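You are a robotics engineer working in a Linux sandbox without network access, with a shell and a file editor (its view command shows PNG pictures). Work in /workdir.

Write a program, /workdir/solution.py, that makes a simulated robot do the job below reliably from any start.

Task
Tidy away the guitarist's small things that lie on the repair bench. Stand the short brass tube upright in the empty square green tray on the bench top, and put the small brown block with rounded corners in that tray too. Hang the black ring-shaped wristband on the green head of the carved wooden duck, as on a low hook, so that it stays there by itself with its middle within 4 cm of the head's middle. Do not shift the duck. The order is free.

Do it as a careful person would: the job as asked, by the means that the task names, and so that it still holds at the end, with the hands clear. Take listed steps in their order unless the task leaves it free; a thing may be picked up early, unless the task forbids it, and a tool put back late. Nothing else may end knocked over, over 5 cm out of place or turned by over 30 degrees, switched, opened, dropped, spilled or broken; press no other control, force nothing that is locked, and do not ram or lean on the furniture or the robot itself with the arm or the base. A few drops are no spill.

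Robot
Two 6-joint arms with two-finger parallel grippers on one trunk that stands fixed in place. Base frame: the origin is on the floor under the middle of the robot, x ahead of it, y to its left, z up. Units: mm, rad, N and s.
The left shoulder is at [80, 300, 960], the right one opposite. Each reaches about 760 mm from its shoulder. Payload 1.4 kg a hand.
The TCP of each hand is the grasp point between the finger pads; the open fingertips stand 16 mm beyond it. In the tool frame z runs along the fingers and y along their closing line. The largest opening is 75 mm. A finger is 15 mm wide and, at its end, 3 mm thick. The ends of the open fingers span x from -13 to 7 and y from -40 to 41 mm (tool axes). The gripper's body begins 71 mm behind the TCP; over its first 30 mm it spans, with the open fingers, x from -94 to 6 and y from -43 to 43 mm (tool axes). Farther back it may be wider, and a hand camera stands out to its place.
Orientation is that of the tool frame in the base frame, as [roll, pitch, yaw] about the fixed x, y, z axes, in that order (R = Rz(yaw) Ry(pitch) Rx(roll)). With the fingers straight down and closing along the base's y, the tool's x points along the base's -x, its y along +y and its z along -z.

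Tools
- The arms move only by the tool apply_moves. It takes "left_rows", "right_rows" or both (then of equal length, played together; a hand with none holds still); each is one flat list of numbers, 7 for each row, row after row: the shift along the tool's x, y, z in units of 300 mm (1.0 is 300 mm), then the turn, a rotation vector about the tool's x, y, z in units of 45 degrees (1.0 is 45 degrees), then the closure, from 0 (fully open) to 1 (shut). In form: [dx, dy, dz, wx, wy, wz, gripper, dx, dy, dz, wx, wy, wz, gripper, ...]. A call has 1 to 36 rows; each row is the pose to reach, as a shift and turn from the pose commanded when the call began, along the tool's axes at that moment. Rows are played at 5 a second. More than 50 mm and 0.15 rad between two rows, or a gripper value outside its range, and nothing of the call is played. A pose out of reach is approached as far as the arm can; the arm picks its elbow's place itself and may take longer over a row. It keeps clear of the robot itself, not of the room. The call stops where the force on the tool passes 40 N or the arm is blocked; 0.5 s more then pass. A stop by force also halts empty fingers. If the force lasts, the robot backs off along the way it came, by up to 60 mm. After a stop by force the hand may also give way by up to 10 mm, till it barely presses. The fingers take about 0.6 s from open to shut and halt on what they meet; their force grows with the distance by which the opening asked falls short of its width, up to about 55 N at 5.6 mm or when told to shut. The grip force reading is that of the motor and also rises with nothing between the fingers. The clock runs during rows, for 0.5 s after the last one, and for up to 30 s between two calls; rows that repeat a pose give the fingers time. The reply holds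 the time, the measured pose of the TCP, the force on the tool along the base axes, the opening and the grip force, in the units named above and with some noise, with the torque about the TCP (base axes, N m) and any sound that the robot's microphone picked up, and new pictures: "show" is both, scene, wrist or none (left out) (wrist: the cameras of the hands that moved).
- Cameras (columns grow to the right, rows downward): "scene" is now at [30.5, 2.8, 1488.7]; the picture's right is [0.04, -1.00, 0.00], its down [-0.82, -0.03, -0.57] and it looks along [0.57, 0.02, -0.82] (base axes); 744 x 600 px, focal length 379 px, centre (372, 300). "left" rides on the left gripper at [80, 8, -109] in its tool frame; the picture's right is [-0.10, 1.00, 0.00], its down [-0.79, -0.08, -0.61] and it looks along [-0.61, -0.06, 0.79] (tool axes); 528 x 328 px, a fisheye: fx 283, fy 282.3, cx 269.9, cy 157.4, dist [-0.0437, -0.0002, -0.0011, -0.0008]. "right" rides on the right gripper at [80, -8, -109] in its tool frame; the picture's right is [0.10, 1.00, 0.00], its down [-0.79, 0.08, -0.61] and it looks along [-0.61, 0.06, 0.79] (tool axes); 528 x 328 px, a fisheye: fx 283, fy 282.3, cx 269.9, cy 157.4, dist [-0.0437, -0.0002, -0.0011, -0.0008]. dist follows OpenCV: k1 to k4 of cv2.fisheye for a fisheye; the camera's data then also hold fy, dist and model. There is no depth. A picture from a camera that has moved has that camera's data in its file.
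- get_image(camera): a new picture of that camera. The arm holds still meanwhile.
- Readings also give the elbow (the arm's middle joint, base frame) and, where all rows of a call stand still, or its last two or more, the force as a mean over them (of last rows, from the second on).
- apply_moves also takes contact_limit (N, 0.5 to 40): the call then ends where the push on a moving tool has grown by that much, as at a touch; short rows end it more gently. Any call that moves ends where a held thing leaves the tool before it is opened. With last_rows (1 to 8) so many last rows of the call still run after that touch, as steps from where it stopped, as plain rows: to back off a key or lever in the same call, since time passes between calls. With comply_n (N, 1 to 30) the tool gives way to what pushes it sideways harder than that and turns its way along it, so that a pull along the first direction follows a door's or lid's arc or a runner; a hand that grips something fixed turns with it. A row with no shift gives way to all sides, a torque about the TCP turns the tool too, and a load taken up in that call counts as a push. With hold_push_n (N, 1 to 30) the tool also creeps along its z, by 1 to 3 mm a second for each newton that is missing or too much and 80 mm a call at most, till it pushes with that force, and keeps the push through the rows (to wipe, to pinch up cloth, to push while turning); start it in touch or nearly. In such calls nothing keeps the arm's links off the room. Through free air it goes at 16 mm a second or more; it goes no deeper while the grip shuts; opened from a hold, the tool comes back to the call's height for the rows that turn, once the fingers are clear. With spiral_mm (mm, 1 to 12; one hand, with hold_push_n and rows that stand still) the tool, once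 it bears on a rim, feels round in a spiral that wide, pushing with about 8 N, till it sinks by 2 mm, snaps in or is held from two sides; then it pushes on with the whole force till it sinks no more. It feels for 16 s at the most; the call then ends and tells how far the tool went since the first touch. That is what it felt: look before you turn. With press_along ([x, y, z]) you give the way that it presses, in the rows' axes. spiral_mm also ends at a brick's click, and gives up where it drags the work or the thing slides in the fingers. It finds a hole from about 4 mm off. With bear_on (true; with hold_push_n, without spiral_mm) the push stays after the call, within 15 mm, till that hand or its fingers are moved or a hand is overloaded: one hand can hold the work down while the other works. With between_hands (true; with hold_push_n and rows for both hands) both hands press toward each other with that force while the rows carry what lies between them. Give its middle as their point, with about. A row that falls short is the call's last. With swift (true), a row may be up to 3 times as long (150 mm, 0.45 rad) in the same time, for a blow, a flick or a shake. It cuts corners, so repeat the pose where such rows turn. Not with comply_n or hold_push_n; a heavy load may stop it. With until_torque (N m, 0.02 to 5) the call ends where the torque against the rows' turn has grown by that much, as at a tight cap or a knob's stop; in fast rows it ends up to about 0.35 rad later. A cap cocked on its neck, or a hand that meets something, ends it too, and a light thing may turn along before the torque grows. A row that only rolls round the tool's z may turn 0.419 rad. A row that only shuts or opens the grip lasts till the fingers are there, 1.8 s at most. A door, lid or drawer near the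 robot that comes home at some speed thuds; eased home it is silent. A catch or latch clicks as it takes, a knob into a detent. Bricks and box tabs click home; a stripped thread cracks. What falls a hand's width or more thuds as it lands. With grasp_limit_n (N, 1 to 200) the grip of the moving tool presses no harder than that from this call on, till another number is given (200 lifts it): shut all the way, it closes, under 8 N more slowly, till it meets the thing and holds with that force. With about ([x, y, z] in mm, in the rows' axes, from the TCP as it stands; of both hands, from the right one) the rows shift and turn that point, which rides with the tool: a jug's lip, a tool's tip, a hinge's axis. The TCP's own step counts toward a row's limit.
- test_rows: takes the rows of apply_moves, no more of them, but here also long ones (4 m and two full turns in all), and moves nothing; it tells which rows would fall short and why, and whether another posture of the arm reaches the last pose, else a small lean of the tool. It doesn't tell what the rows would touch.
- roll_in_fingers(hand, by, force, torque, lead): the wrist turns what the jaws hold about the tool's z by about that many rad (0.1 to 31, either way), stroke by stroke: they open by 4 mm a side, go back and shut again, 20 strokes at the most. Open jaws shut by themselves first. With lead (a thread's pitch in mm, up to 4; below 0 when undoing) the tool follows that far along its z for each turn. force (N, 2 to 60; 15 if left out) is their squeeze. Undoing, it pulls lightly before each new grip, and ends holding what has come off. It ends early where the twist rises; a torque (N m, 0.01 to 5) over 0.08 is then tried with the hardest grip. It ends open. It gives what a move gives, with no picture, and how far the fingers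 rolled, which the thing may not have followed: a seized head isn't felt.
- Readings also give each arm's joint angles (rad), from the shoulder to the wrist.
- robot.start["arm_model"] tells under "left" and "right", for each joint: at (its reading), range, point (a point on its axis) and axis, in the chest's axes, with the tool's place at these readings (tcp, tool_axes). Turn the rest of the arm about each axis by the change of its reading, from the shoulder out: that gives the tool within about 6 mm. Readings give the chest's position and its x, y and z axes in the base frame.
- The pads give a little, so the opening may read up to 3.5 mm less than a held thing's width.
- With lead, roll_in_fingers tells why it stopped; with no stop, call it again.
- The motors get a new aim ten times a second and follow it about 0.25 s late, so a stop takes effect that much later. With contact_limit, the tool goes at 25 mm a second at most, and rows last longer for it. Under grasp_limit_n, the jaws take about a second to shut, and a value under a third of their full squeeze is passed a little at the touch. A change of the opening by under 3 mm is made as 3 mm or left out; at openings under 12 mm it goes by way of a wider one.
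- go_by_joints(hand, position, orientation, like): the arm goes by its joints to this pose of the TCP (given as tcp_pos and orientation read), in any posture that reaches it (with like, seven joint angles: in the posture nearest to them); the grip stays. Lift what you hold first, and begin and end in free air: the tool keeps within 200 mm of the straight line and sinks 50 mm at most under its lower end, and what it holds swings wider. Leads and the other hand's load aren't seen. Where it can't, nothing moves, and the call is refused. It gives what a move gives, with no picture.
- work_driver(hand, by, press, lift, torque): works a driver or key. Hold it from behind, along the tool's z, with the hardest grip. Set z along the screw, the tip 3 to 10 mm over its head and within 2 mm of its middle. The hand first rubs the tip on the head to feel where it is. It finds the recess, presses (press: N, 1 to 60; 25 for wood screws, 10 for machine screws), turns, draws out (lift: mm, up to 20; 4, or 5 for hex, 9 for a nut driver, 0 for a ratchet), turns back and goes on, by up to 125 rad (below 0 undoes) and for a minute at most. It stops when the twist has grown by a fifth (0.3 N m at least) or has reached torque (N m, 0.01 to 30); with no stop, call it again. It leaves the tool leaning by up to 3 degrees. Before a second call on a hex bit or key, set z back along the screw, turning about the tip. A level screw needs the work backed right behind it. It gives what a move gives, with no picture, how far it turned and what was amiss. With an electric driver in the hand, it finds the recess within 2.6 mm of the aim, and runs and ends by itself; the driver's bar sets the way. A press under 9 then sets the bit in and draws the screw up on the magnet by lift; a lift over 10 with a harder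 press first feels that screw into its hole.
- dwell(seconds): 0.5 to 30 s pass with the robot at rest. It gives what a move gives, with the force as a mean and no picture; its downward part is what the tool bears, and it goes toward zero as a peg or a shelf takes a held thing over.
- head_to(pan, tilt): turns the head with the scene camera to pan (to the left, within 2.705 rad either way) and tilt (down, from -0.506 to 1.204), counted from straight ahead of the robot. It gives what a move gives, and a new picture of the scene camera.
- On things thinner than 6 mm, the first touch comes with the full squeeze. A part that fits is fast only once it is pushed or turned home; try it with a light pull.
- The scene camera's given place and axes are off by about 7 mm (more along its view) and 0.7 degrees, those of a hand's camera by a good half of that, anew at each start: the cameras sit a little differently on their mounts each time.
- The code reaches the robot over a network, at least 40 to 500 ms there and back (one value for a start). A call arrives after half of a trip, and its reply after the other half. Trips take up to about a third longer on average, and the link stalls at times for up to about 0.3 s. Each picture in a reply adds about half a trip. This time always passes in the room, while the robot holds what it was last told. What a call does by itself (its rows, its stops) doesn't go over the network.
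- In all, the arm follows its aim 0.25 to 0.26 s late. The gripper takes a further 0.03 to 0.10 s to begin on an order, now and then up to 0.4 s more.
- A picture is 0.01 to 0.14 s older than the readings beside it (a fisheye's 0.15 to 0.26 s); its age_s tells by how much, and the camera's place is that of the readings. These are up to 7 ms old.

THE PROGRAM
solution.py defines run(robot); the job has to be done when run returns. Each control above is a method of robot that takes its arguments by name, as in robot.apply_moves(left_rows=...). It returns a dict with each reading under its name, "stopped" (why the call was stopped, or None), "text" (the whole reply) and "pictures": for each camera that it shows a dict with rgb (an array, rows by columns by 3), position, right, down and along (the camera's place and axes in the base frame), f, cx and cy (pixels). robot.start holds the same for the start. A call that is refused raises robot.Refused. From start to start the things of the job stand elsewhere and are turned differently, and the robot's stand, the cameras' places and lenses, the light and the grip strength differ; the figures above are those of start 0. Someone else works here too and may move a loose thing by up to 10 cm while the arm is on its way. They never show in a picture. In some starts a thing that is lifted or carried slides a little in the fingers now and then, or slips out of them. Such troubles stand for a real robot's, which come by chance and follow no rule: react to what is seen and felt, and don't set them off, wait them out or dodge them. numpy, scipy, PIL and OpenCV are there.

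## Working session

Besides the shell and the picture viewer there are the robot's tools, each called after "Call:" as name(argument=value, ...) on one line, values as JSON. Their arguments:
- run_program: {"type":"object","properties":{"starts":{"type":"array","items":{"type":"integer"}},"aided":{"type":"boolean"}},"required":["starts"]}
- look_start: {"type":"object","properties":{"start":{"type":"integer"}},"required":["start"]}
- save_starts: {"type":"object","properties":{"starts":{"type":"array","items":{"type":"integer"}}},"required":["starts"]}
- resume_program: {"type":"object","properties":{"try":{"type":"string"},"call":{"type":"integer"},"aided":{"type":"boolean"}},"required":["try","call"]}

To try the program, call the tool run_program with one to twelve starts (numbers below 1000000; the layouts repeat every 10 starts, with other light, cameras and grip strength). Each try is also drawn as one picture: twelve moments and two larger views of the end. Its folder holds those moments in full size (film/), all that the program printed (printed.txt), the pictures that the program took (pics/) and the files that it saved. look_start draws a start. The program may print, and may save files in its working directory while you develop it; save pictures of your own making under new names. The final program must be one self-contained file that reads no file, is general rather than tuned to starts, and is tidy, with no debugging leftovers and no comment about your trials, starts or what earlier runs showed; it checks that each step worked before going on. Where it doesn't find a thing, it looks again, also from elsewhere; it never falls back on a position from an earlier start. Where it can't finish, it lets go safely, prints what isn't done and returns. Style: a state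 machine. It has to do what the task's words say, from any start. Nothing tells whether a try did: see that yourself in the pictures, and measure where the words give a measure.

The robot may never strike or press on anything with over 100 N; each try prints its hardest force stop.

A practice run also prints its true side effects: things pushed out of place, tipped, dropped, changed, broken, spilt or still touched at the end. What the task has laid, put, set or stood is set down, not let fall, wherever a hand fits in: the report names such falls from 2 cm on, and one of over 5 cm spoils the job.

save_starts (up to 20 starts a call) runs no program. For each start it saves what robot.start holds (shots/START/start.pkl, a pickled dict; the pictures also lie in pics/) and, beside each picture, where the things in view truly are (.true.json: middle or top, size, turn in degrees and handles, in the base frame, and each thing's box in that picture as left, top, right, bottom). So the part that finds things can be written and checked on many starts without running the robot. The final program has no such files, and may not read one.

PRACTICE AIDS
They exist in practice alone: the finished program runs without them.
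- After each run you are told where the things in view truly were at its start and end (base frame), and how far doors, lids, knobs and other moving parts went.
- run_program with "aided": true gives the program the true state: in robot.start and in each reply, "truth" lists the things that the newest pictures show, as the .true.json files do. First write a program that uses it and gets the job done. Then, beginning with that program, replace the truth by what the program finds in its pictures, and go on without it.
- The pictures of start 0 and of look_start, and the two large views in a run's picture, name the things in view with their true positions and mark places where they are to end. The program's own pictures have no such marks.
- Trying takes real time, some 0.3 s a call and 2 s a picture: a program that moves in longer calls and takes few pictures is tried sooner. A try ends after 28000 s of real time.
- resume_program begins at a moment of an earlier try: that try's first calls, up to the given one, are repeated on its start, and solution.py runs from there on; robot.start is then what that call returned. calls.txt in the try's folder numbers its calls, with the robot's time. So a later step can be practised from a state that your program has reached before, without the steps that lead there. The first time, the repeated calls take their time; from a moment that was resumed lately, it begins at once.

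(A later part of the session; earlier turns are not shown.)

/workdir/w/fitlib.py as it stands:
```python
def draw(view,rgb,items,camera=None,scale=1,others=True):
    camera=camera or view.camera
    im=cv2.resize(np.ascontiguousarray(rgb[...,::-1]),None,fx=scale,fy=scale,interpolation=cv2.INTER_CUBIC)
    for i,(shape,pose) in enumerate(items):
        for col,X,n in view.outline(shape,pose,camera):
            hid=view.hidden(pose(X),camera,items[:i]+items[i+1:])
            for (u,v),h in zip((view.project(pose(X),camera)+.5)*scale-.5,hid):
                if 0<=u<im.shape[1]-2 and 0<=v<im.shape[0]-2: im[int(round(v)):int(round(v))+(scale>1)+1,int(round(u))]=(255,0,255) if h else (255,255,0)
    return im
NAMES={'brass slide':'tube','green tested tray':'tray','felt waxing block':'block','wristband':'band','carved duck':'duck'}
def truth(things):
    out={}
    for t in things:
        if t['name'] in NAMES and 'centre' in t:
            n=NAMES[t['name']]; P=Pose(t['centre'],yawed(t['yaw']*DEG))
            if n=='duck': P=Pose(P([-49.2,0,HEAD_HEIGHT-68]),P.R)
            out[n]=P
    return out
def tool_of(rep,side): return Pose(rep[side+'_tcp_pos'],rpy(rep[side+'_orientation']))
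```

View /workdir/w/ends_035.png

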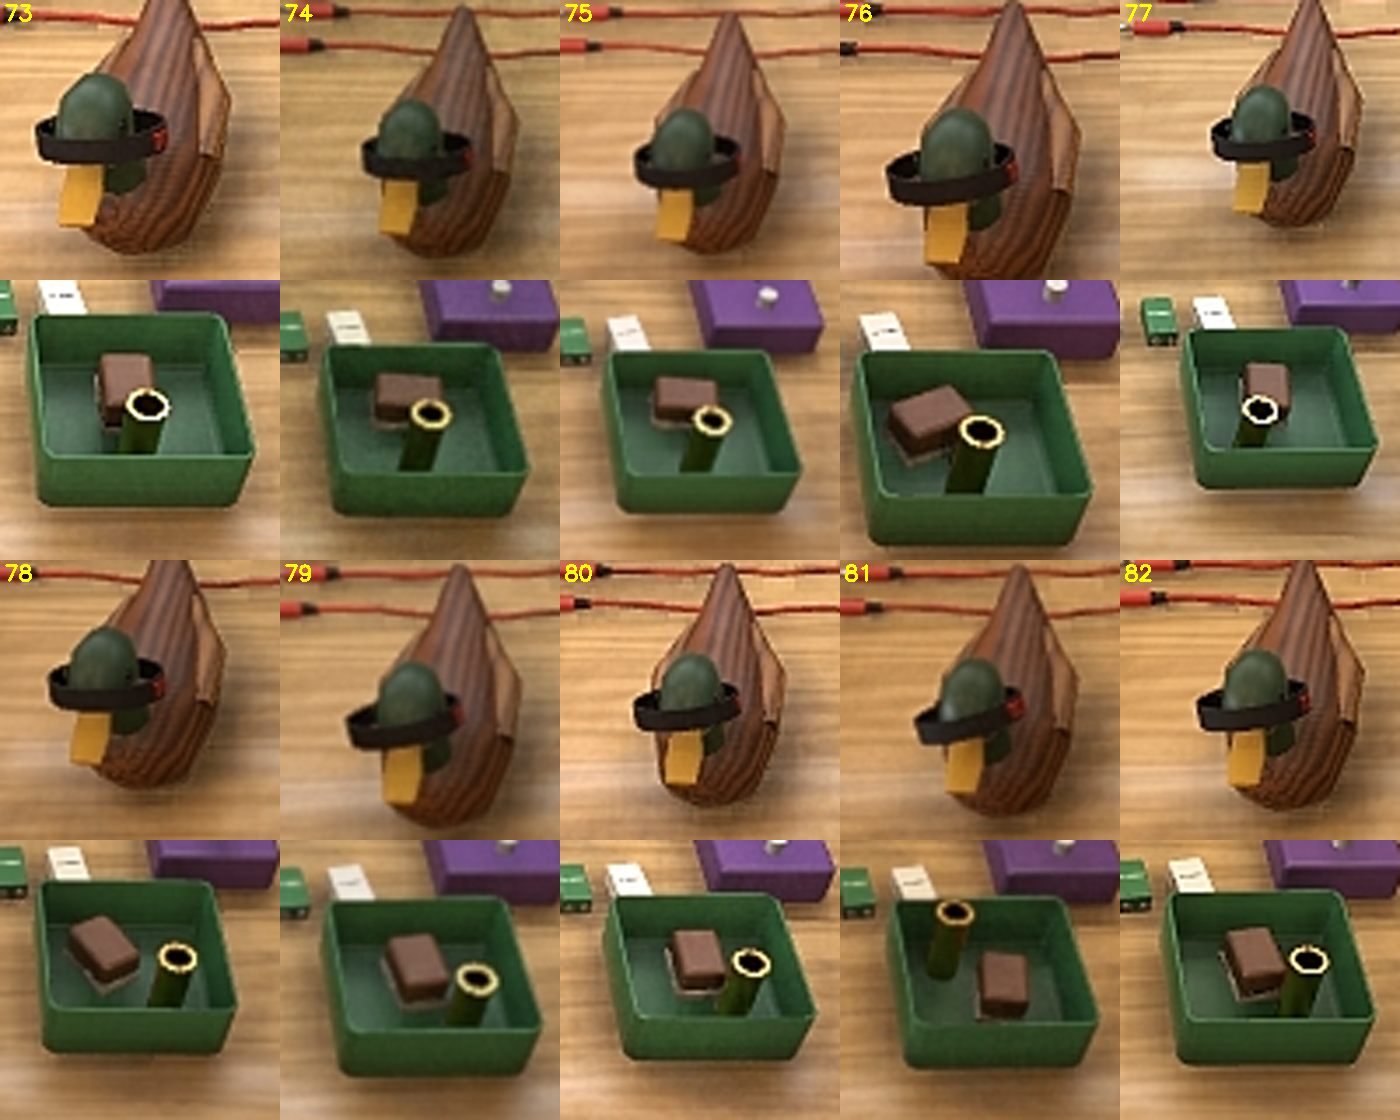

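Call:
run_program(starts=[83,84,85,86,87,88,89,90,91,92,93,94])

```text
start 83: the program ran to its end; ended at 224 s after 116 calls; force stops 0; side effects: none; picture: runs/036_start83/film.png
truly, at the start (base frame, mm): brass slide middle [645.0, -65.0, 880.0], turned -163.0 degrees; green tested tray top [620.0, -170.0, 853.0], turned 0.0 degrees; felt waxing block middle [447.0, -112.0, 865.0], turned -3.0 degrees; wristband middle [580.0, 60.0, 857.0], turned 0.0 degrees; carved duck middle [563.0, 250.0, 918.0], turned 0.0 degrees; green tested tray middle [620.0, -170.0, 875.0], turned 0.0 degrees; fuzz pedal foot button middle [748.0, -250.0, 897.0], slid to -0.0 (shut 0.0, open 3.0); rechargeable battery middle [734.0, -136.0, 859.0], turned 99.0 degrees; fuzz pedal middle [790.0, -250.0, 870.0], turned -90.0 degrees; rechargeable battery middle [734.0, -88.0, 859.0], turned 94.0 degrees; fuzz pedal level knob middle [802.0, -276.0, 899.0], turned to 135.0 degrees (shut 0.0, open 270.0); fuzz pedal fuzz knob middle [802.0, -224.0, 899.0], turned to 135.0 degrees (shut 0.0, open 270.0); red instrument lead plug middle [710.0, 398.0, 857.0], turned 0.0 degrees; nine volt battery middle [734.0, -40.0, 859.0], turned 89.0 degrees; red instrument lead middle [730.0, 224.0, 854.0]; label roll middle [760.0, -540.0, 868.0], turned 0.0 degrees
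truly, at the end (base frame, mm): brass slide middle [587.0, -146.0, 884.0], turned -157.0 degrees; green tested tray top [620.0, -170.0, 853.0], turned 0.0 degrees; felt waxing block middle [637.0, -169.0, 869.0], turned -2.0 degrees; wristband middle [512.0, 249.0, 953.0], turned 13.0 degrees; carved duck middle [563.0, 250.0, 918.0], turned -1.0 degrees; green tested tray middle [620.0, -170.0, 875.0], turned 0.0 degrees; red instrument lead plug middle [710.0, 398.0, 857.0], turned 0.0 degrees
truly, parts that move: fuzz pedal foot button slides from 0 (shut) to 3 (open) mm: -0 at the start, -0 to -0 on the way, -0 at the end; fuzz pedal level knob turns from 0 (shut) to 270 (open) degrees: 135 at the start, 135 to 135 on the way, 135 at the end; fuzz pedal fuzz knob turns from 0 (shut) to 270 (open) degrees: 135 at the start, 135 to 135 on the way, 135 at the end; battery tester test button slides from 0 (shut) to 3 (open) mm: -0 at the start, -0 to -0 on the way, -0 at the end
approach: the block is not where it was
Done.

start 84: the program ran to its end; ended at 335 s after 177 calls; force stops 0; side effects: none; picture: runs/036_start84/film.png
truly, at the start (base frame, mm): brass slide middle [572.0, -66.0, 880.0], turned -59.0 degrees; green tested tray top [620.0, -220.0, 853.0], turned 0.0 degrees; felt waxing block middle [454.0, -107.0, 865.0], turned -77.0 degrees; wristband middle [580.0, 10.0, 857.0], turned 0.0 degrees; carved duck middle [563.0, 200.0, 918.0], turned 0.0 degrees; green tested tray middle [620.0, -220.0, 875.0], turned 0.0 degrees; red instrument lead plug middle [710.0, 348.0, 857.0], turned 0.0 degrees; fuzz pedal foot button middle [748.0, -300.0, 897.0], slid to -0.0 (shut 0.0, open 3.0); red instrument lead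 far plug middle [750.0, 338.0, 857.0], turned 0.0 degrees; red instrument lead middle [730.0, 174.0, 854.0]; rechargeable battery middle [734.0, -186.0, 859.0], turned 99.0 degrees; guitar lead far plug middle [555.0, 628.0, 857.0], turned -1.0 degrees; rechargeable battery middle [734.0, -138.0, 859.0], turned 94.0 degrees; blue instrument lead plug middle [785.0, 348.0, 857.0], turned 0.0 degrees; fuzz pedal middle [790.0, -300.0, 870.0], turned -90.0 degrees; nine volt battery middle [734.0, -90.0, 859.0], turned 89.0 degrees
truly, at the end (base frame, mm): brass slide middle [598.0, -219.0, 884.0], turned -59.0 degrees; green tested tray top [620.0, -220.0, 853.0], turned 0.0 degrees; felt waxing block middle [639.0, -196.0, 871.0], turned -52.0 degrees; wristband middle [513.0, 203.0, 954.0], turned 20.0 degrees; carved duck middle [563.0, 200.0, 918.0], turned 0.0 degrees; guitar lead far plug middle [555.0, 628.0, 857.0], turned -1.0 degrees; green tested tray middle [620.0, -220.0, 875.0], turned 0.0 degrees; red instrument lead plug middle [710.0, 348.0, 857.0], turned 0.0 degrees
truly, parts that move: fuzz pedal foot button slides from 0 (shut) to 3 (open) mm: -0 at the start, -0 to -0 on the way, -0 at the end; fuzz pedal fuzz knob turns from 0 (shut) to 270 (open) degrees: 135 at the start, 135 to 135 on the way, 135 at the end; battery tester test button slides from 0 (shut) to 3 (open) mm: -0 at the start, -0 to -0 on the way, -0 at the end; fuzz pedal level knob turns from 0 (shut) to 270 (open) degrees: 135 at the start, 135 to 135 on the way, 135 at the end
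lift: the block slipped out of the fingers
approach: the block is not where it was
carry: the block slipped out of the fingers
Done.

start 85: the program ran to its end; ended at 237 s after 122 calls; force stops 0; side effects: none; picture: runs/036_start85/film.png
truly, at the start (base frame, mm): brass slide middle [459.0, -4.0, 880.0], turned 153.0 degrees; green tested tray top [570.0, -220.0, 853.0], turned 0.0 degrees; felt waxing block middle [426.0, -170.0, 865.0], turned -98.0 degrees; wristband middle [530.0, 10.0, 857.0], turned 0.0 degrees; carved duck middle [513.0, 200.0, 918.0], turned 0.0 degrees; green tested tray middle [570.0, -220.0, 875.0], turned 0.0 degrees; red instrument lead plug middle [660.0, 348.0, 857.0], turned 0.0 degrees; fuzz pedal foot button middle [698.0, -300.0, 897.0], slid to -0.0 (shut 0.0, open 3.0); red instrument lead far plug middle [700.0, 338.0, 857.0], turned 0.0 degrees; rechargeable battery middle [684.0, -186.0, 859.0], turned 99.0 degrees; red instrument lead middle [680.0, 174.0, 854.0]; rechargeable battery middle [684.0, -138.0, 859.0], turned 94.0 degrees; blue instrument lead plug middle [735.0, 348.0, 857.0], turned 0.0 degrees; fuzz pedal middle [740.0, -300.0, 870.0], turned -90.0 degrees; guitar lead far plug middle [505.0, 628.0, 857.0], turned -1.0 degrees; fuzz pedal level knob middle [752.0, -326.0, 899.0], turned to 135.0 degrees (shut 0.0, open 270.0)
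truly, at the end (base frame, mm): brass slide middle [541.0, -196.0, 884.0], turned 109.0 degrees; felt waxing block middle [585.0, -219.0, 869.0], turned 174.0 degrees; wristband middle [462.0, 197.0, 953.0], turned 12.0 degrees; carved duck middle [513.0, 200.0, 918.0], turned 0.0 degrees; guitar lead far plug middle [505.0, 628.0, 857.0], turned -1.0 degrees; green tested tray middle [570.0, -220.0, 875.0], turned 0.0 degrees; red instrument lead plug middle [660.0, 348.0, 857.0], turned 0.0 degrees; fuzz pedal foot button middle [698.0, -300.0, 897.0], slid to -0.0 (shut 0.0, open 3.0); red instrument lead far plug middle [700.0, 338.0, 857.0], turned 0.0 degrees
truly, parts that move: fuzz pedal foot button slides from 0 (shut) to 3 (open) mm: -0 at the start, -0 to -0 on the way, -0 at the end; fuzz pedal level knob turns from 0 (shut) to 270 (open) degrees: 135 at the start, 135 to 135 on the way, 135 at the end; fuzz pedal fuzz knob turns from 0 (shut) to 270 (open) degrees: 135 at the start, 135 to 135 on the way, 135 at the end; battery tester test button slides from 0 (shut) to 3 (open) mm: -0 at the start, -0 to -0 on the way, -0 at the end
Done.

start 86: the program ran to its end; ended at 206 s after 115 calls; force stops 0; side effects: none; picture: runs/036_start86/film.png
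truly, at the start (base frame, mm): brass slide middle [547.0, -71.0, 880.0], turned -101.0 degrees; green tested tray top [620.0, -220.0, 853.0], turned 0.0 degrees; felt waxing block middle [476.0, -33.0, 865.0], turned -37.0 degrees; wristband middle [580.0, 10.0, 857.0], turned 0.0 degrees; carved duck middle [563.0, 200.0, 918.0], turned 0.0 degrees; green tested tray middle [620.0, -220.0, 875.0], turned 0.0 degrees; red instrument lead plug middle [710.0, 348.0, 857.0], turned 0.0 degrees; fuzz pedal foot button middle [748.0, -300.0, 897.0], slid to -0.0 (shut 0.0, open 3.0); red instrument lead far plug middle [750.0, 338.0, 857.0], turned 0.0 degrees; red instrument lead middle [730.0, 174.0, 854.0]; rechargeable battery middle [734.0, -186.0, 859.0], turned 99.0 degrees; guitar lead far plug middle [555.0, 628.0, 857.0], turned -1.0 degrees; rechargeable battery middle [734.0, -138.0, 859.0], turned 94.0 degrees; blue instrument lead plug middle [785.0, 348.0, 857.0], turned 0.0 degrees; fuzz pedal middle [790.0, -300.0, 870.0], turned -90.0 degrees; nine volt battery middle [734.0, -90.0, 859.0], turned 89.0 degrees
truly, at the end (base frame, mm): brass slide middle [596.0, -221.0, 884.0], turned -119.0 degrees; green tested tray top [620.0, -220.0, 853.0], turned 0.0 degrees; felt waxing block middle [649.0, -220.0, 869.0], turned -81.0 degrees; wristband middle [513.0, 204.0, 953.0], turned 17.0 degrees; carved duck middle [563.0, 200.0, 918.0], turned 0.0 degrees; guitar lead far plug middle [555.0, 628.0, 857.0], turned -1.0 degrees; green tested tray middle [620.0, -220.0, 875.0], turned 0.0 degrees
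truly, parts that move: fuzz pedal foot button slides from 0 (shut) to 3 (open) mm: -0 at the start, -0 to -0 on the way, -0 at the end; battery tester test button slides from 0 (shut) to 3 (open) mm: -0 at the start, -0 to -0 on the way, -0 at the end; fuzz pedal fuzz knob turns from 0 (shut) to 270 (open) degrees: 135 at the start, 135 to 135 on the way, 135 at the end; fuzz pedal level knob turns from 0 (shut) to 270 (open) degrees: 135 at the start, 135 to 135 on the way, 135 at the end
Done.

start 87: the program ran to its end; ended at 208 s after 108 calls; force stops 0; side effects: none; picture: runs/036_start87/film.png
truly, at the start (base frame, mm): brass slide middle [453.0, -25.0, 880.0], turned 147.0 degrees; green tested tray top [570.0, -220.0, 853.0], turned 0.0 degrees; felt waxing block middle [419.0, -160.0, 865.0], turned -20.0 degrees; wristband middle [530.0, 10.0, 857.0], turned 0.0 degrees; carved duck middle [513.0, 200.0, 918.0], turned 0.0 degrees; green tested tray middle [570.0, -220.0, 875.0], turned 0.0 degrees; red instrument lead plug middle [660.0, 348.0, 857.0], turned 0.0 degrees; fuzz pedal foot button middle [698.0, -300.0, 897.0], slid to -0.0 (shut 0.0, open 3.0); red instrument lead far plug middle [700.0, 338.0, 857.0], turned 0.0 degrees; rechargeable battery middle [684.0, -186.0, 859.0], turned 99.0 degrees; red instrument lead middle [680.0, 174.0, 854.0]; rechargeable battery middle [684.0, -138.0, 859.0], turned 94.0 degrees; blue instrument lead plug middle [735.0, 348.0, 857.0], turned 0.0 degrees; guitar lead far plug middle [505.0, 628.0, 857.0], turned -1.0 degrees; fuzz pedal middle [740.0, -300.0, 870.0], turned -90.0 degrees; nine volt battery middle [684.0, -90.0, 859.0], turned 89.0 degrees
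truly, at the end (base frame, mm): brass slide middle [537.0, -198.0, 884.0], turned 108.0 degrees; felt waxing block middle [589.0, -220.0, 869.0], turned 8.0 degrees; wristband middle [463.0, 199.0, 953.0], turned 22.0 degrees; carved duck middle [513.0, 200.0, 918.0], turned 0.0 degrees; guitar lead far plug middle [505.0, 628.0, 857.0], turned -1.0 degrees; green tested tray middle [570.0, -220.0, 875.0], turned 0.0 degrees; red instrument lead plug middle [660.0, 348.0, 857.0], turned 0.0 degrees; fuzz pedal foot button middle [698.0, -300.0, 897.0], slid to -0.0 (shut 0.0, open 3.0); red instrument lead far plug middle [700.0, 338.0, 857.0], turned 0.0 degrees
truly, parts that move: fuzz pedal foot button slides from 0 (shut) to 3 (open) mm: -0 at the start, -0 to -0 on the way, -0 at the end; fuzz pedal fuzz knob turns from 0 (shut) to 270 (open) degrees: 135 at the start, 135 to 135 on the way, 135 at the end; fuzz pedal level knob turns from 0 (shut) to 270 (open) degrees: 135 at the start, 135 to 135 on the way, 135 at the end; battery tester test button slides from 0 (shut) to 3 (open) mm: -0 at the start, -0 to -0 on the way, -0 at the end
approach: the block is not where it was
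Done.

start 88: the program ran to its end; ended at 204 s after 99 calls; force stops 0; side effects: none; picture: runs/036_start88/film.png
truly, at the start (base frame, mm): brass slide middle [514.0, 6.0, 880.0], turned 28.0 degrees; green tested tray top [620.0, -170.0, 853.0], turned 0.0 degrees; felt waxing block middle [483.0, 84.0, 865.0], turned 7.0 degrees; wristband middle [580.0, 60.0, 857.0], turned 0.0 degrees; carved duck middle [563.0, 250.0, 918.0], turned 0.0 degrees; green tested tray middle [620.0, -170.0, 875.0], turned 0.0 degrees; fuzz pedal foot button middle [748.0, -250.0, 897.0], slid to -0.0 (shut 0.0, open 3.0); rechargeable battery middle [734.0, -136.0, 859.0], turned 99.0 degrees; fuzz pedal middle [790.0, -250.0, 870.0], turned -90.0 degrees; rechargeable battery middle [734.0, -88.0, 859.0], turned 94.0 degrees; fuzz pedal level knob middle [802.0, -276.0, 899.0], turned to 135.0 degrees (shut 0.0, open 270.0); fuzz pedal fuzz knob middle [802.0, -224.0, 899.0], turned to 135.0 degrees (shut 0.0, open 270.0); red instrument lead plug middle [710.0, 398.0, 857.0], turned 0.0 degrees; nine volt battery middle [734.0, -40.0, 859.0], turned 89.0 degrees; red instrument lead middle [730.0, 224.0, 854.0]; label roll middle [760.0, -540.0, 868.0], turned 0.0 degrees
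truly, at the end (base frame, mm): brass slide middle [604.0, -191.0, 884.0], turned -26.0 degrees; green tested tray top [620.0, -170.0, 853.0], turned 0.0 degrees; felt waxing block middle [635.0, -153.0, 869.0], turned 42.0 degrees; wristband middle [512.0, 251.0, 953.0], turned 10.0 degrees; carved duck middle [563.0, 250.0, 918.0], turned -1.0 degrees; green tested tray middle [620.0, -170.0, 875.0], turned 0.0 degrees
truly, parts that move: fuzz pedal foot button slides from 0 (shut) to 3 (open) mm: -0 at the start, -0 to -0 on the way, -0 at the end; fuzz pedal level knob turns from 0 (shut) to 270 (open) degrees: 135 at the start, 135 to 135 on the way, 135 at the end; fuzz pedal fuzz knob turns from 0 (shut) to 270 (open) degrees: 135 at the start, 135 to 135 on the way, 135 at the end; battery tester test button slides from 0 (shut) to 3 (open) mm: -0 at the start, -0 to -0 on the way, -0 at the end
Done.

start 89: the program ran to its end; ended at 196 s after 108 calls; force stops 0; side effects: none; picture: runs/036_start89/film.png
truly, at the start (base frame, mm): brass slide middle [516.0, -40.0, 880.0], turned 178.0 degrees; green tested tray top [620.0, -220.0, 853.0], turned 0.0 degrees; felt waxing block middle [458.0, -152.0, 865.0], turned 175.0 degrees; wristband middle [580.0, 10.0, 857.0], turned 0.0 degrees; carved duck middle [563.0, 200.0, 918.0], turned 0.0 degrees; green tested tray middle [620.0, -220.0, 875.0], turned 0.0 degrees; red instrument lead plug middle [710.0, 348.0, 857.0], turned 0.0 degrees; fuzz pedal foot button middle [748.0, -300.0, 897.0], slid to -0.0 (shut 0.0, open 3.0); red instrument lead far plug middle [750.0, 338.0, 857.0], turned 0.0 degrees; rechargeable battery middle [734.0, -186.0, 859.0], turned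 99.0 degrees; red instrument lead middle [730.0, 174.0, 854.0]; guitar lead far plug middle [555.0, 628.0, 857.0], turned -1.0 degrees; rechargeable battery middle [734.0, -138.0, 859.0], turned 94.0 degrees; blue instrument lead plug middle [785.0, 348.0, 857.0], turned 0.0 degrees; fuzz pedal middle [790.0, -300.0, 870.0], turned -90.0 degrees; nine volt battery middle [734.0, -90.0, 859.0], turned 89.0 degrees
truly, at the end (base frame, mm): brass slide middle [596.0, -243.0, 884.0], turned 138.0 degrees; green tested tray top [620.0, -220.0, 853.0], turned 0.0 degrees; felt waxing block middle [637.0, -201.0, 869.0], turned -142.0 degrees; wristband middle [512.0, 203.0, 954.0], turned 16.0 degrees; carved duck middle [564.0, 200.0, 918.0], turned 0.0 degrees; guitar lead far plug middle [555.0, 628.0, 857.0], turned -1.0 degrees; green tested tray middle [620.0, -220.0, 875.0], turned 0.0 degrees; red instrument lead plug middle [710.0, 348.0, 857.0], turned 0.0 degrees
truly, parts that move: fuzz pedal foot button slides from 0 (shut) to 3 (open) mm: -0 at the start, -0 to -0 on the way, -0 at the end; fuzz pedal fuzz knob turns from 0 (shut) to 270 (open) degrees: 135 at the start, 135 to 135 on the way, 135 at the end; fuzz pedal level knob turns from 0 (shut) to 270 (open) degrees: 135 at the start, 135 to 135 on the way, 135 at the end; battery tester test button slides from 0 (shut) to 3 (open) mm: -0 at the start, -0 to -0 on the way, -0 at the end
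Done.

start 90: the program ran to its end; ended at 187 s after 105 calls; force stops 0; side effects: none; picture: runs/036_start90/film.png
truly, at the start (base frame, mm): brass slide middle [654.0, -57.0, 880.0], turned -162.0 degrees; green tested tray top [620.0, -270.0, 853.0], turned 0.0 degrees; felt waxing block middle [452.0, -204.0, 865.0], turned 136.0 degrees; wristband middle [580.0, -40.0, 857.0], turned 0.0 degrees; carved duck middle [563.0, 150.0, 918.0], turned 0.0 degrees; green tested tray middle [620.0, -270.0, 875.0], turned 0.0 degrees; red instrument lead plug middle [710.0, 298.0, 857.0], turned 0.0 degrees; guitar lead far plug middle [555.0, 578.0, 857.0], turned -1.0 degrees; rechargeable battery middle [734.0, -236.0, 859.0], turned 99.0 degrees; fuzz pedal foot button middle [748.0, -350.0, 897.0], slid to -0.0 (shut 0.0, open 3.0); rechargeable battery middle [734.0, -188.0, 859.0], turned 94.0 degrees; red instrument lead far plug middle [750.0, 288.0, 857.0], turned 0.0 degrees; nine volt battery middle [734.0, -140.0, 859.0], turned 89.0 degrees; red instrument lead middle [730.0, 124.0, 854.0]; blue instrument lead plug middle [785.0, 298.0, 857.0], turned 0.0 degrees; nine volt battery middle [734.0, -93.0, 859.0], turned 84.0 degrees
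truly, at the end (base frame, mm): brass slide middle [598.0, -293.0, 884.0], turned 160.0 degrees; green tested tray top [620.0, -270.0, 853.0], turned 0.0 degrees; felt waxing block middle [641.0, -268.0, 869.0], turned -178.0 degrees; wristband middle [511.0, 154.0, 952.0], turned 42.0 degrees; carved duck middle [563.0, 150.0, 918.0], turned 0.0 degrees; guitar lead far plug middle [555.0, 578.0, 857.0], turned -1.0 degrees; green tested tray middle [620.0, -270.0, 875.0], turned 0.0 degrees
truly, parts that move: fuzz pedal foot button slides from 0 (shut) to 3 (open) mm: -0 at the start, -0 to -0 on the way, -0 at the end; fuzz pedal fuzz knob turns from 0 (shut) to 270 (open) degrees: 135 at the start, 135 to 135 on the way, 135 at the end; fuzz pedal level knob turns from 0 (shut) to 270 (open) degrees: 135 at the start, 135 to 135 on the way, 135 at the end; battery tester test button slides from 0 (shut) to 3 (open) mm: -0 at the start, -0 to -0 on the way, -0 at the end
Done.

start 91: the program ran to its end; ended at 439 s after 148 calls; force stops 0; side effects: slide tipped; picture: runs/036_start91/film.png
truly, at the start (base frame, mm): brass slide middle [516.0, -38.0, 880.0], turned -106.0 degrees; green tested tray top [620.0, -220.0, 853.0], turned 0.0 degrees; felt waxing block middle [625.0, -93.0, 865.0], turned -22.0 degrees; wristband middle [580.0, 10.0, 857.0], turned 0.0 degrees; carved duck middle [563.0, 200.0, 918.0], turned 0.0 degrees; green tested tray middle [620.0, -220.0, 875.0], turned 0.0 degrees; red instrument lead plug middle [710.0, 348.0, 857.0], turned 0.0 degrees; fuzz pedal foot button middle [748.0, -300.0, 897.0], slid to -0.0 (shut 0.0, open 3.0); rechargeable battery middle [734.0, -186.0, 859.0], turned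 99.0 degrees; red instrument lead far plug middle [750.0, 338.0, 857.0], turned 0.0 degrees; red instrument lead middle [730.0, 174.0, 854.0]; guitar lead far plug middle [555.0, 628.0, 857.0], turned -1.0 degrees; rechargeable battery middle [734.0, -138.0, 859.0], turned 94.0 degrees; blue instrument lead plug middle [785.0, 348.0, 857.0], turned 0.0 degrees; fuzz pedal middle [790.0, -300.0, 870.0], turned -90.0 degrees; nine volt battery middle [734.0, -90.0, 859.0], turned 89.0 degrees
truly, at the end (base frame, mm): brass slide middle [585.0, -81.0, 878.0], turned -115.0 degrees; green tested tray top [620.0, -220.0, 853.0], turned 0.0 degrees; felt waxing block middle [629.0, -94.0, 865.0], turned -21.0 degrees; wristband middle [512.0, 198.0, 953.0], turned 36.0 degrees; carved duck middle [563.0, 200.0, 918.0], turned 0.0 degrees; guitar lead far plug middle [555.0, 628.0, 857.0], turned -1.0 degrees; green tested tray middle [620.0, -220.0, 875.0], turned 0.0 degrees
truly, parts that move: fuzz pedal foot button slides from 0 (shut) to 3 (open) mm: -0 at the start, -0 to -0 on the way, -0 at the end; battery tester test button slides from 0 (shut) to 3 (open) mm: -0 at the start, -0 to -0 on the way, -0 at the end; fuzz pedal fuzz knob turns from 0 (shut) to 270 (open) degrees: 135 at the start, 135 to 135 on the way, 135 at the end; fuzz pedal level knob turns from 0 (shut) to 270 (open) degrees: 135 at the start, 135 to 135 on the way, 135 at the end
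carry: the tube slipped out of the fingers
approach: the tube is not where it was
approach: the hand's camera does not show the block
Not done: the block is not in the tray; the tube does not stand in the tray

start 92: the program ran to its end; ended at 337 s after 166 calls; force stops 0; side effects: none; picture: runs/036_start92/film.png
truly, at the start (base frame, mm): brass slide middle [654.0, -26.0, 880.0], turned -165.0 degrees; green tested tray top [620.0, -220.0, 853.0], turned 0.0 degrees; felt waxing block middle [444.0, -71.0, 865.0], turned 57.0 degrees; wristband middle [580.0, 10.0, 857.0], turned 0.0 degrees; carved duck middle [563.0, 200.0, 918.0], turned 0.0 degrees; green tested tray middle [620.0, -220.0, 875.0], turned 0.0 degrees; red instrument lead plug middle [710.0, 348.0, 857.0], turned 0.0 degrees; fuzz pedal foot button middle [748.0, -300.0, 897.0], slid to -0.0 (shut 0.0, open 3.0); red instrument lead far plug middle [750.0, 338.0, 857.0], turned 0.0 degrees; rechargeable battery middle [734.0, -186.0, 859.0], turned 99.0 degrees; red instrument lead middle [730.0, 174.0, 854.0]; guitar lead far plug middle [555.0, 628.0, 857.0], turned -1.0 degrees; rechargeable battery middle [734.0, -138.0, 859.0], turned 94.0 degrees; blue instrument lead plug middle [785.0, 348.0, 857.0], turned 0.0 degrees; fuzz pedal middle [790.0, -300.0, 870.0], turned -90.0 degrees; nine volt battery middle [734.0, -90.0, 859.0], turned 89.0 degrees
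truly, at the end (base frame, mm): brass slide middle [656.0, -244.0, 884.0], turned 90.0 degrees; green tested tray top [620.0, -220.0, 853.0], turned 0.0 degrees; felt waxing block middle [640.0, -200.0, 869.0], turned 39.0 degrees; wristband middle [512.0, 205.0, 954.0], turned 18.0 degrees; carved duck middle [564.0, 200.0, 918.0], turned 0.0 degrees; guitar lead far plug middle [555.0, 628.0, 857.0], turned -1.0 degrees; green tested tray middle [620.0, -220.0, 875.0], turned 0.0 degrees
truly, parts that move: fuzz pedal foot button slides from 0 (shut) to 3 (open) mm: -0 at the start, -0 to -0 on the way, -0 at the end; fuzz pedal fuzz knob turns from 0 (shut) to 270 (open) degrees: 135 at the start, 135 to 135 on the way, 135 at the end; battery tester test button slides from 0 (shut) to 3 (open) mm: -0 at the start, -0 to -0 on the way, -0 at the end; fuzz pedal level knob turns from 0 (shut) to 270 (open) degrees: 135 at the start, 135 to 135 on the way, 135 at the end
approach: the block is not where it was
carry: the tube slipped out of the fingers
Done.

start 93: the program ran to its end; ended at 217 s after 113 calls; force stops 0; side effects: none; picture: runs/036_start93/film.png
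truly, at the start (base frame, mm): brass slide middle [645.0, -65.0, 880.0], turned -163.0 degrees; green tested tray top [620.0, -170.0, 853.0], turned 0.0 degrees; felt waxing block middle [447.0, -112.0, 865.0], turned -3.0 degrees; wristband middle [580.0, 60.0, 857.0], turned 0.0 degrees; carved duck middle [563.0, 250.0, 918.0], turned 0.0 degrees; green tested tray middle [620.0, -170.0, 875.0], turned 0.0 degrees; fuzz pedal foot button middle [748.0, -250.0, 897.0], slid to -0.0 (shut 0.0, open 3.0); rechargeable battery middle [734.0, -136.0, 859.0], turned 99.0 degrees; fuzz pedal middle [790.0, -250.0, 870.0], turned -90.0 degrees; rechargeable battery middle [734.0, -88.0, 859.0], turned 94.0 degrees; fuzz pedal level knob middle [802.0, -276.0, 899.0], turned to 135.0 degrees (shut 0.0, open 270.0); fuzz pedal fuzz knob middle [802.0, -224.0, 899.0], turned to 135.0 degrees (shut 0.0, open 270.0); red instrument lead plug middle [710.0, 398.0, 857.0], turned 0.0 degrees; nine volt battery middle [734.0, -40.0, 859.0], turned 89.0 degrees; red instrument lead middle [730.0, 224.0, 854.0]; label roll middle [760.0, -540.0, 868.0], turned 0.0 degrees
truly, at the end (base frame, mm): brass slide middle [590.0, -192.0, 884.0], turned -164.0 degrees; green tested tray top [620.0, -170.0, 853.0], turned 0.0 degrees; felt waxing block middle [635.0, -168.0, 869.0], turned -1.0 degrees; wristband middle [513.0, 249.0, 953.0], turned 13.0 degrees; carved duck middle [563.0, 250.0, 918.0], turned 0.0 degrees; green tested tray middle [620.0, -170.0, 875.0], turned 0.0 degrees
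truly, parts that move: fuzz pedal foot button slides from 0 (shut) to 3 (open) mm: -0 at the start, -0 to -0 on the way, -0 at the end; fuzz pedal level knob turns from 0 (shut) to 270 (open) degrees: 135 at the start, 135 to 135 on the way, 135 at the end; fuzz pedal fuzz knob turns from 0 (shut) to 270 (open) degrees: 135 at the start, 135 to 135 on the way, 135 at the end; battery tester test button slides from 0 (shut) to 3 (open) mm: -0 at the start, -0 to -0 on the way, -0 at the end
approach: the block is not where it was
Done.

start 94: the program ran to its end; ended at 174 s after 98 calls; force stops 0; side effects: none; picture: runs/036_start94/film.png
truly, at the start (base frame, mm): brass slide middle [572.0, -66.0, 880.0], turned -59.0 degrees; green tested tray top [620.0, -220.0, 853.0], turned 0.0 degrees; felt waxing block middle [454.0, -107.0, 865.0], turned -77.0 degrees; wristband middle [580.0, 10.0, 857.0], turned 0.0 degrees; carved duck middle [563.0, 200.0, 918.0], turned 0.0 degrees; green tested tray middle [620.0, -220.0, 875.0], turned 0.0 degrees; red instrument lead plug middle [710.0, 348.0, 857.0], turned 0.0 degrees; fuzz pedal foot button middle [748.0, -300.0, 897.0], slid to -0.0 (shut 0.0, open 3.0); rechargeable battery middle [734.0, -186.0, 859.0], turned 99.0 degrees; red instrument lead far plug middle [750.0, 338.0, 857.0], turned 0.0 degrees; red instrument lead middle [730.0, 174.0, 854.0]; guitar lead far plug middle [555.0, 628.0, 857.0], turned -1.0 degrees; rechargeable battery middle [734.0, -138.0, 859.0], turned 94.0 degrees; blue instrument lead plug middle [785.0, 348.0, 857.0], turned 0.0 degrees; fuzz pedal middle [790.0, -300.0, 870.0], turned -90.0 degrees; nine volt battery middle [734.0, -90.0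, 859.0], turned 89.0 degrees
truly, at the end (base frame, mm): brass slide middle [602.0, -221.0, 884.0], turned -91.0 degrees; green tested tray top [620.0, -220.0, 853.0], turned 0.0 degrees; felt waxing block middle [652.0, -221.0, 869.0], turned -80.0 degrees; wristband middle [512.0, 198.0, 954.0], turned 21.0 degrees; carved duck middle [563.0, 200.0, 918.0], turned 0.0 degrees; guitar lead far plug middle [555.0, 628.0, 857.0], turned -1.0 degrees; green tested tray middle [620.0, -220.0, 875.0], turned 0.0 degrees; red instrument lead plug middle [710.0, 348.0, 857.0], turned 0.0 degrees
truly, parts that move: fuzz pedal foot button slides from 0 (shut) to 3 (open) mm: -0 at the start, -0 to -0 on the way, -0 at the end; fuzz pedal fuzz knob turns from 0 (shut) to 270 (open) degrees: 135 at the start, 135 to 135 on the way, 135 at the end; battery tester test button slides from 0 (shut) to 3 (open) mm: -0 at the start, -0 to -0 on the way, -0 at the end; fuzz pedal level knob turns from 0 (shut) to 270 (open) degrees: 135 at the start, 135 to 135 on the way, 135 at the end
Done.
```

View /workdir/runs/036_start91/film.png

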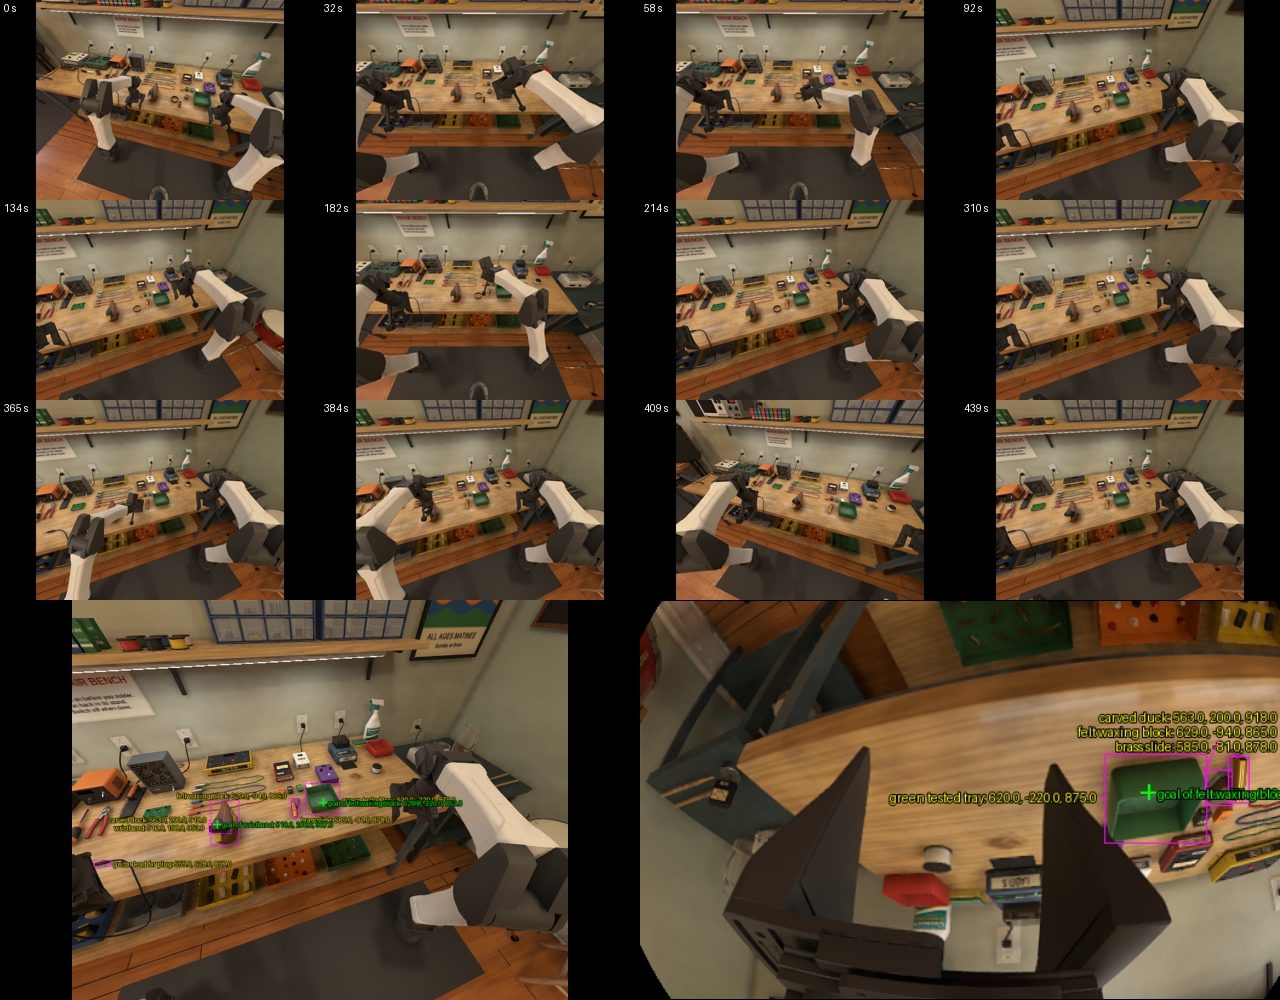

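```bash
cd /workdir
ls runs/036_start91/pics | grep png | tr '\n' ' '; echo; awk '{printf "%s:%s:%s ", $1,$2,substr($4,1,1)}' runs/036_start91/calls.txt; cat w/snap.py; cat w/mk.sh; cat w/f_a.py; cat w/log.py
```

```text
000_left.png 000_right.png 000_scene.png 007_scene.png 013_right.png 017_right.png 017_scene.png 019_right.png 019_scene.png 021_right.png 021_scene.png 023_right.png 023_scene.png 026_right.png 026_scene.png 030_right.png 030_scene.png 038_scene.png 039_scene.png 040_scene.png 046_right.png 054_left.png 062_right.png 068_left.png 068_scene.png 070_left.png 070_scene.png 075_scene.png 079_right.png 079_scene.png 081_right.png 081_scene.png 086_scene.png 087_scene.png 088_scene.png 093_right.png 100_left.png 107_right.png 114_left.png 121_right.png 128_left.png 134_left.png 134_scene.png 136_left.png 136_scene.png 140_left.png 140_scene.png 144_left.png 144_scene.png 147_left.png 147_scene.png 150_left.png 150_scene.png 154_left.png 154_scene.png 156_left.png 156_scene.png 162_left.png 162_scene.png 165_scene.png 166_scene.png 167_scene.png 171_right.png 
1:2.4:a 2:5.7:a 3:8.3:a 4:11.6:a 5:13.1:h 6:20.0:a 7:21.3:a 8:25.2:a 9:26.4:a 10:31.7:a 11:34.6:a 12:35.8:a 13:38.6:a 14:39.8:a 15:42.9:a 16:44.2:a 17:46.6:a 18:47.7:a 19:49.7:a 20:51.1:a 21:52.2:a 22:56.2:a 23:57.8:a 24:59.1:a 25:62.5:a 26:64.4:d 27:66.5:a 28:68.4:a 29:73.7:a 30:75.1:h 31:83.2:h 32:91.7:h 33:99.8:a 34:101.2:a 35:105.2:a 36:106.3:a 37:111.7:a 38:113.0:a 39:114.9:a 40:116.3:a 41:120.2:a 42:121.3:a 43:126.7:a 44:128.0:a 45:130.0:a 46:131.4:a 47:134.4:a 48:135.5:a 49:139.9:a 50:141.3:a 51:145.3:a 52:150.8:a 53:151.9:a 54:154.6:a 55:155.7:a 56:158.3:d 57:160.5:a 58:166.2:a 59:167.9:h 60:175.9:a 61:181.7:a 62:182.8:a 63:185.6:a 64:186.8:a 65:190.3:d 66:192.6:a 67:198.3:a 68:199.7:h 69:206.6:h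 70:213.9:h 71:221.8:a 72:223.2:a 73:227.1:a 74:228.2:a 75:237.2:a 76:238.7:a 77:240.8:a 78:242.1:a 79:246.1:a 80:247.2:a 81:256.5:a 82:257.8:a 83:259.8:a 84:261.1:a 85:264.2:a 86:265.4:a 87:273.6:a 88:275.0:a 89:276.9:a 90:278.3:a 91:281.2:a 92:282.4:a 93:290.2:a 94:291.6:a 95:293.6:a 96:295.0:a 97:299.9:a 98:301.0:a 99:310.1:a 100:311.4:a 101:313.4:a 102:314.7:a 103:319.8:a 104:320.9:a 105:330.3:a 106:331.6:a 107:336.1:a 108:342.1:a 109:343.2:a 110:345.9:a 111:347.1:a 112:350.2:a 113:351.6:a 114:353.0:a 115:354.1:a 116:356.1:a 117:357.4:a 118:358.8:a 119:359.9:a 120:362.4:a 121:363.8:a 122:364.9:a 123:368.7:a 124:370.3:a 125:371.4:a 126:374.6:a 127:378.2:a 128:379.6:a 129:380.8:a 130:383.1:a 131:384.3:a 132:386.6:a 133:388.4:a 134:390.3:a 135:391.8:a 136:393.4:a 137:394.5:a 138:396.4:a 139:401.0:a 140:402.6:h 141:408.9:h 142:415.6:h 143:422.3:a 144:423.7:a 145:427.6:a 146:428.7:a 147:437.3:a 148:438.6:a # usage: python3 w/snap.py RUNDIR cols scale idx[:crop-on-name] ...   (overlay of poses after the look)
exec(open('/workdir/w/dev.py').read())
def P(t): return None if t is None else Pose(*t)
def load(d): return pickle.load(open(d+'/snap.pkl','rb'))
def mkview(s,after=False):
    v=View(s['pic'],P(s['camera_after'] if after else s['camera']))
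    if v.fisheye is not None:
        if after and s['mount'] is not None: tool=v.camera@P(s['mount']).inverse()
        else: tool=P(s['tool'])
        if s['mount'] is not None: v.add_fingers(tool,s['opening'])
    return v
def render(s,scale=1,crop=None,size=(130,100),overlay=True,colour=None):
    v=mkview(s,True); items=[(SHAPES[n],P(p)) for n,p in s['after'].items()]
    if s['held'] and v.fisheye is not None: items.append((SHAPES[s['held']],v.camera@P(s['mount']).inverse()@P(s['grip'])))
    rgb=s['pic']['rgb']
    if colour: rgb=np.repeat((v.colours[colour]*255).astype(np.uint8)[...,None],3,2)
    im=draw(v,rgb,items if overlay else [],scale=scale)
    if crop:
        T=truth(s['truth'])
        c=v.project((T[crop] if crop in T else P(s['after'][crop])).p)*scale
        w,h=size[0]*scale,size[1]*scale
        im=cv2.getRectSubPix(im,(int(w),int(h)),(float(round(c[0])),float(round(c[1]))))
    elif v.fisheye is None: im=cv2.resize(im[int(110*scale):int(438*scale),int(108*scale):int(636*scale)],(int(528*scale),int(328*scale)))
    if v.fisheye is not None: im=im[::-1,::-1].copy()
    return im
def sheet(ims,cols,out='/workdir/w/sheet.png'):
    ims=[cv2.resize(i,ims[0].shape[1::-1]) for i in ims]
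    while len(ims)%cols: ims.append(np.zeros_like(ims[0]))
    cv2.imwrite(out,np.vstack([np.hstack(ims[i:i+cols]) for i in range(0,len(ims),cols)]))
if __name__=='__main__':
    S=load(sys.argv[1]); cols=int(sys.argv[2]); sc=float(sys.argv[3]); ims=[]
    for a in sys.argv[4:]:
        f=a.split(':')+['','']; i=int(f[0])
        im=render(S[i],sc,f[1] or None,overlay=f[2]=='' ,colour=f[2] if f[2] not in ('','-') else None)
        cv2.putText(im,a,(4,14),0,0.5,(255,255,255),1); ims.append(im)
    sheet(ims,cols)
#!/bin/bash
cd /workdir; cat src/[a-z]_*.py w/fitlib.py "$@" > solution.py
LIMIT=1500
# development logging wrapper
import pickle,time,traceback
np.set_printoptions(precision=1,suppress=True,linewidth=200)
LIMIT=globals().get('LIMIT',700)
LOG=open('log.txt','w'); CALLS=open('moves.txt','w'); SNAP=[]; LAST={'t':0,'truth':[],'n':0}
def say(*a): print(f"{LAST['t']:5.0f}",*a,file=LOG,flush=True)
class Spy:
    def __init__(s,r): s._r=r; s.start=r.start; s.Refused=r.Refused; s.n=0
    def __getattr__(s,k):
        f=getattr(s._r,k)
        def g(**kw):
            rep=f(**kw); s.n+=1; LAST['t']=rep.get('time_s',0); LAST['n']=s.n; LAST['rep']=rep
            if rep.get('pictures'): LAST['truth']=rep.get('truth',[])
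            if rep.get('stopped'): say('STOP',f'c{s.n}',rep['stopped'])
            for side in ('left','right'):
                if side+'_rows' in kw:
                    r=np.reshape(kw[side+'_rows'],(-1,7)); R=Rotation.from_euler('xyz',rep[side+'_orientation']).as_matrix()
                    print(s.n,f"{LAST['t']:.0f}",side[0],len(r),'cmd',R@r[-1,:3]*300,'at',rep[side+'_tcp_pos'],'F',rep[side+'_ft_force'],'w',rep[side+'_grip_width'],file=CALLS,flush=True)
            for l in rep['text'].split('\n'):
                if 'sound' in l or 'heard' in l: say('SOUND',f'c{s.n}',l)
            return rep
        return g
def flat(p): return None if p is None else (p.p.copy(),p.R.copy())
def tru(n):
    for t in LAST['truth']:
        if NAMES.get(t['name'])==n and 'centre' in t: return t
_vi=View.__init__; _match=Bench.match; _mg=Job.measure_grip; _search=Bench.search; DEPTH=[0]
def vi(s,picture,camera): _vi(s,picture,camera); s.pic=picture
def match(s,*a):
    r=_match(s,*a); LAST['m']=r[1]; LAST['cam']=r[0]
    for n,m in r[1].items():
        if m.visible>.5 and m.quality<GONE: say(f'    gone {n} {m.quality:.2f}/{m.visible:.1f}')
    return r
def search(s,view,name,nearby):
    m=_search(s,view,name,nearby); (m.pose or not nearby) and say(f'    search {name} {m.quality:.2f}/{m.visible:.1f}','' if m.pose is None else f'{m.pose.p} up{m.pose.R[2]}'); return m
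def spy(name):
    f=getattr(Bench,name)
    def g(s,view,spread,wanted):
        if DEPTH[0]: return f(s,view,spread,wanted)
        j=LAST['job']; a=LAST.get('arm',j.arm); c0=view.camera; t0=time.process_time(); scene=view.fisheye is None
        SNAP.append(dict(kind=name,pic=view.pic,camera=flat(c0),spread=spread,wanted=list(wanted),poses={n:flat(p) for n,p in s.poses.items()},lost=set(s.lost),opening=a.opening,mount=flat(a.mount),tool=flat(a.tool),held=a.held,grip=flat(a.grip),truth=LAST['truth'],call=LAST['n'],
            screens=[(so.normals,so.offsets,flat(p)) for so,p in view.screens] if scene else []))
        DEPTH[0]=1
        try: r=f(s,view,spread,wanted)
        finally: DEPTH[0]=0
        T=truth(LAST['truth']); c1=LAST['cam']; SNAP[-1].update(after={n:flat(p) for n,p in s.poses.items()},camera_after=flat(c1))
        w=[n for n in wanted if n in s.poses][:1] if len(wanted)==1 else []
        say(f"  {'watch' if name=='check' else 'scene' if scene else 'look'}#{len(SNAP)-1} c{LAST['n']}",'' if scene else f'd{c1.p-c0.p} {length(turn_vector(c1.R@c0.R.T))/DEG:.1f}',
            ' '.join(f"{n}:{m.quality:.2f}/{m.visible:.1f}" for n,m in LAST['m'].items() if m.visible>.15),'LOST '+','.join(s.lost) if s.lost else '',
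            *[f'{n}@{s.poses[n].p}'+(f' e{s.poses[n].p-T[n].p}' if n in T else '') for n in w],f'{time.process_time()-t0:.1f}s'); return r
    setattr(Bench,name,g)
for _n in ('check','track','explore'): spy(_n)
def mg(s,view):
    arm=s.arm; g=arm.grip; _mg(s,view); sc=view.screens; view.screens=sc[:3]
    m=view.trace(SHAPES[arm.held],arm.grip,arm.mount,[(e,arm.tool.inverse()@p) for e,p in s.bench.placed()],2)[1]; W=arm.tool@arm.grip; t=tru(arm.held); view.screens=sc
    say('    grip',arm.grip.p,'SAME' if g is arm.grip else f'd{arm.grip.p-g.p} {turn_vector(arm.grip.R@g.R.T)/DEG}',f'q{m.quality:.2f}/{m.visible:.1f} w{arm.opening} at',W.p,f'tilt{np.arccos(min(1,abs(W.R[2,2])))/DEG:.0f}',(t['centre'],t['tilt']) if t else '')
_ov=Job.overlook
def ov(s,arm,swing):
    LAST['arm']=arm
    try: r=_ov(s,arm,swing)
    finally: del LAST['arm']
    say('  overlook',arm.side,swing,r,'flaws',arm.flaws[:6]/DEG,arm.flaws[6:9],'mount',arm.mount and arm.mount.p); return r
View.__init__=vi; Bench.match=match; Bench.search=search; Job.measure_grip=mg; Job.overlook=ov
def wrap(name):
    f=getattr(Job,name)
    def g(s):
        if LAST['t']>LIMIT: say('CUT'); return None
        t0=time.process_time(); say(name.upper(),f"c{LAST.get('n')}")
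        try: r=f(s)
        except Exception as e: say('  TROUBLE',repr(e)); raise
        p=s.plan
        if name in('choose','carry') and p and r and r.__name__!='survey':
            t=p.stations[-1]; say(f'  plan {s.name} {s.arm.side} {p.anchor} risk {p.risk:.2f} open {p.opening:.0f} at',t.p,f'lean {np.arctan2(t.R[:,2]@ahead(t),-t.R[2,2])/DEG:.0f} head {np.arctan2(*ahead(t)[1::-1])/DEG:.0f} {time.process_time()-t0:.1f}s', 'err' if name=='carry' else '', s.arm.tool.p-t.p if name=='carry' else '')
        return r
    g.__name__=name; setattr(Job,name,g)
for _n in ('survey','choose','approach','grasp','lift','put_back','carry','release','recover','abandon'): wrap(_n)
def run(robot):
    job=Job(Spy(robot)); LAST['job']=job
    try: job.run()
    except Exception: say(traceback.format_exc()); raise
    finally:
        say('END',f'effort {job.effort}',{n:bool(job.bench.done(n)) for n in DESTINATION},[(n,tru(n)['centre'],tru(n)['tilt']) for n in SHAPES if tru(n)]); pickle.dump(SNAP,open('snap.pkl','wb'))
```

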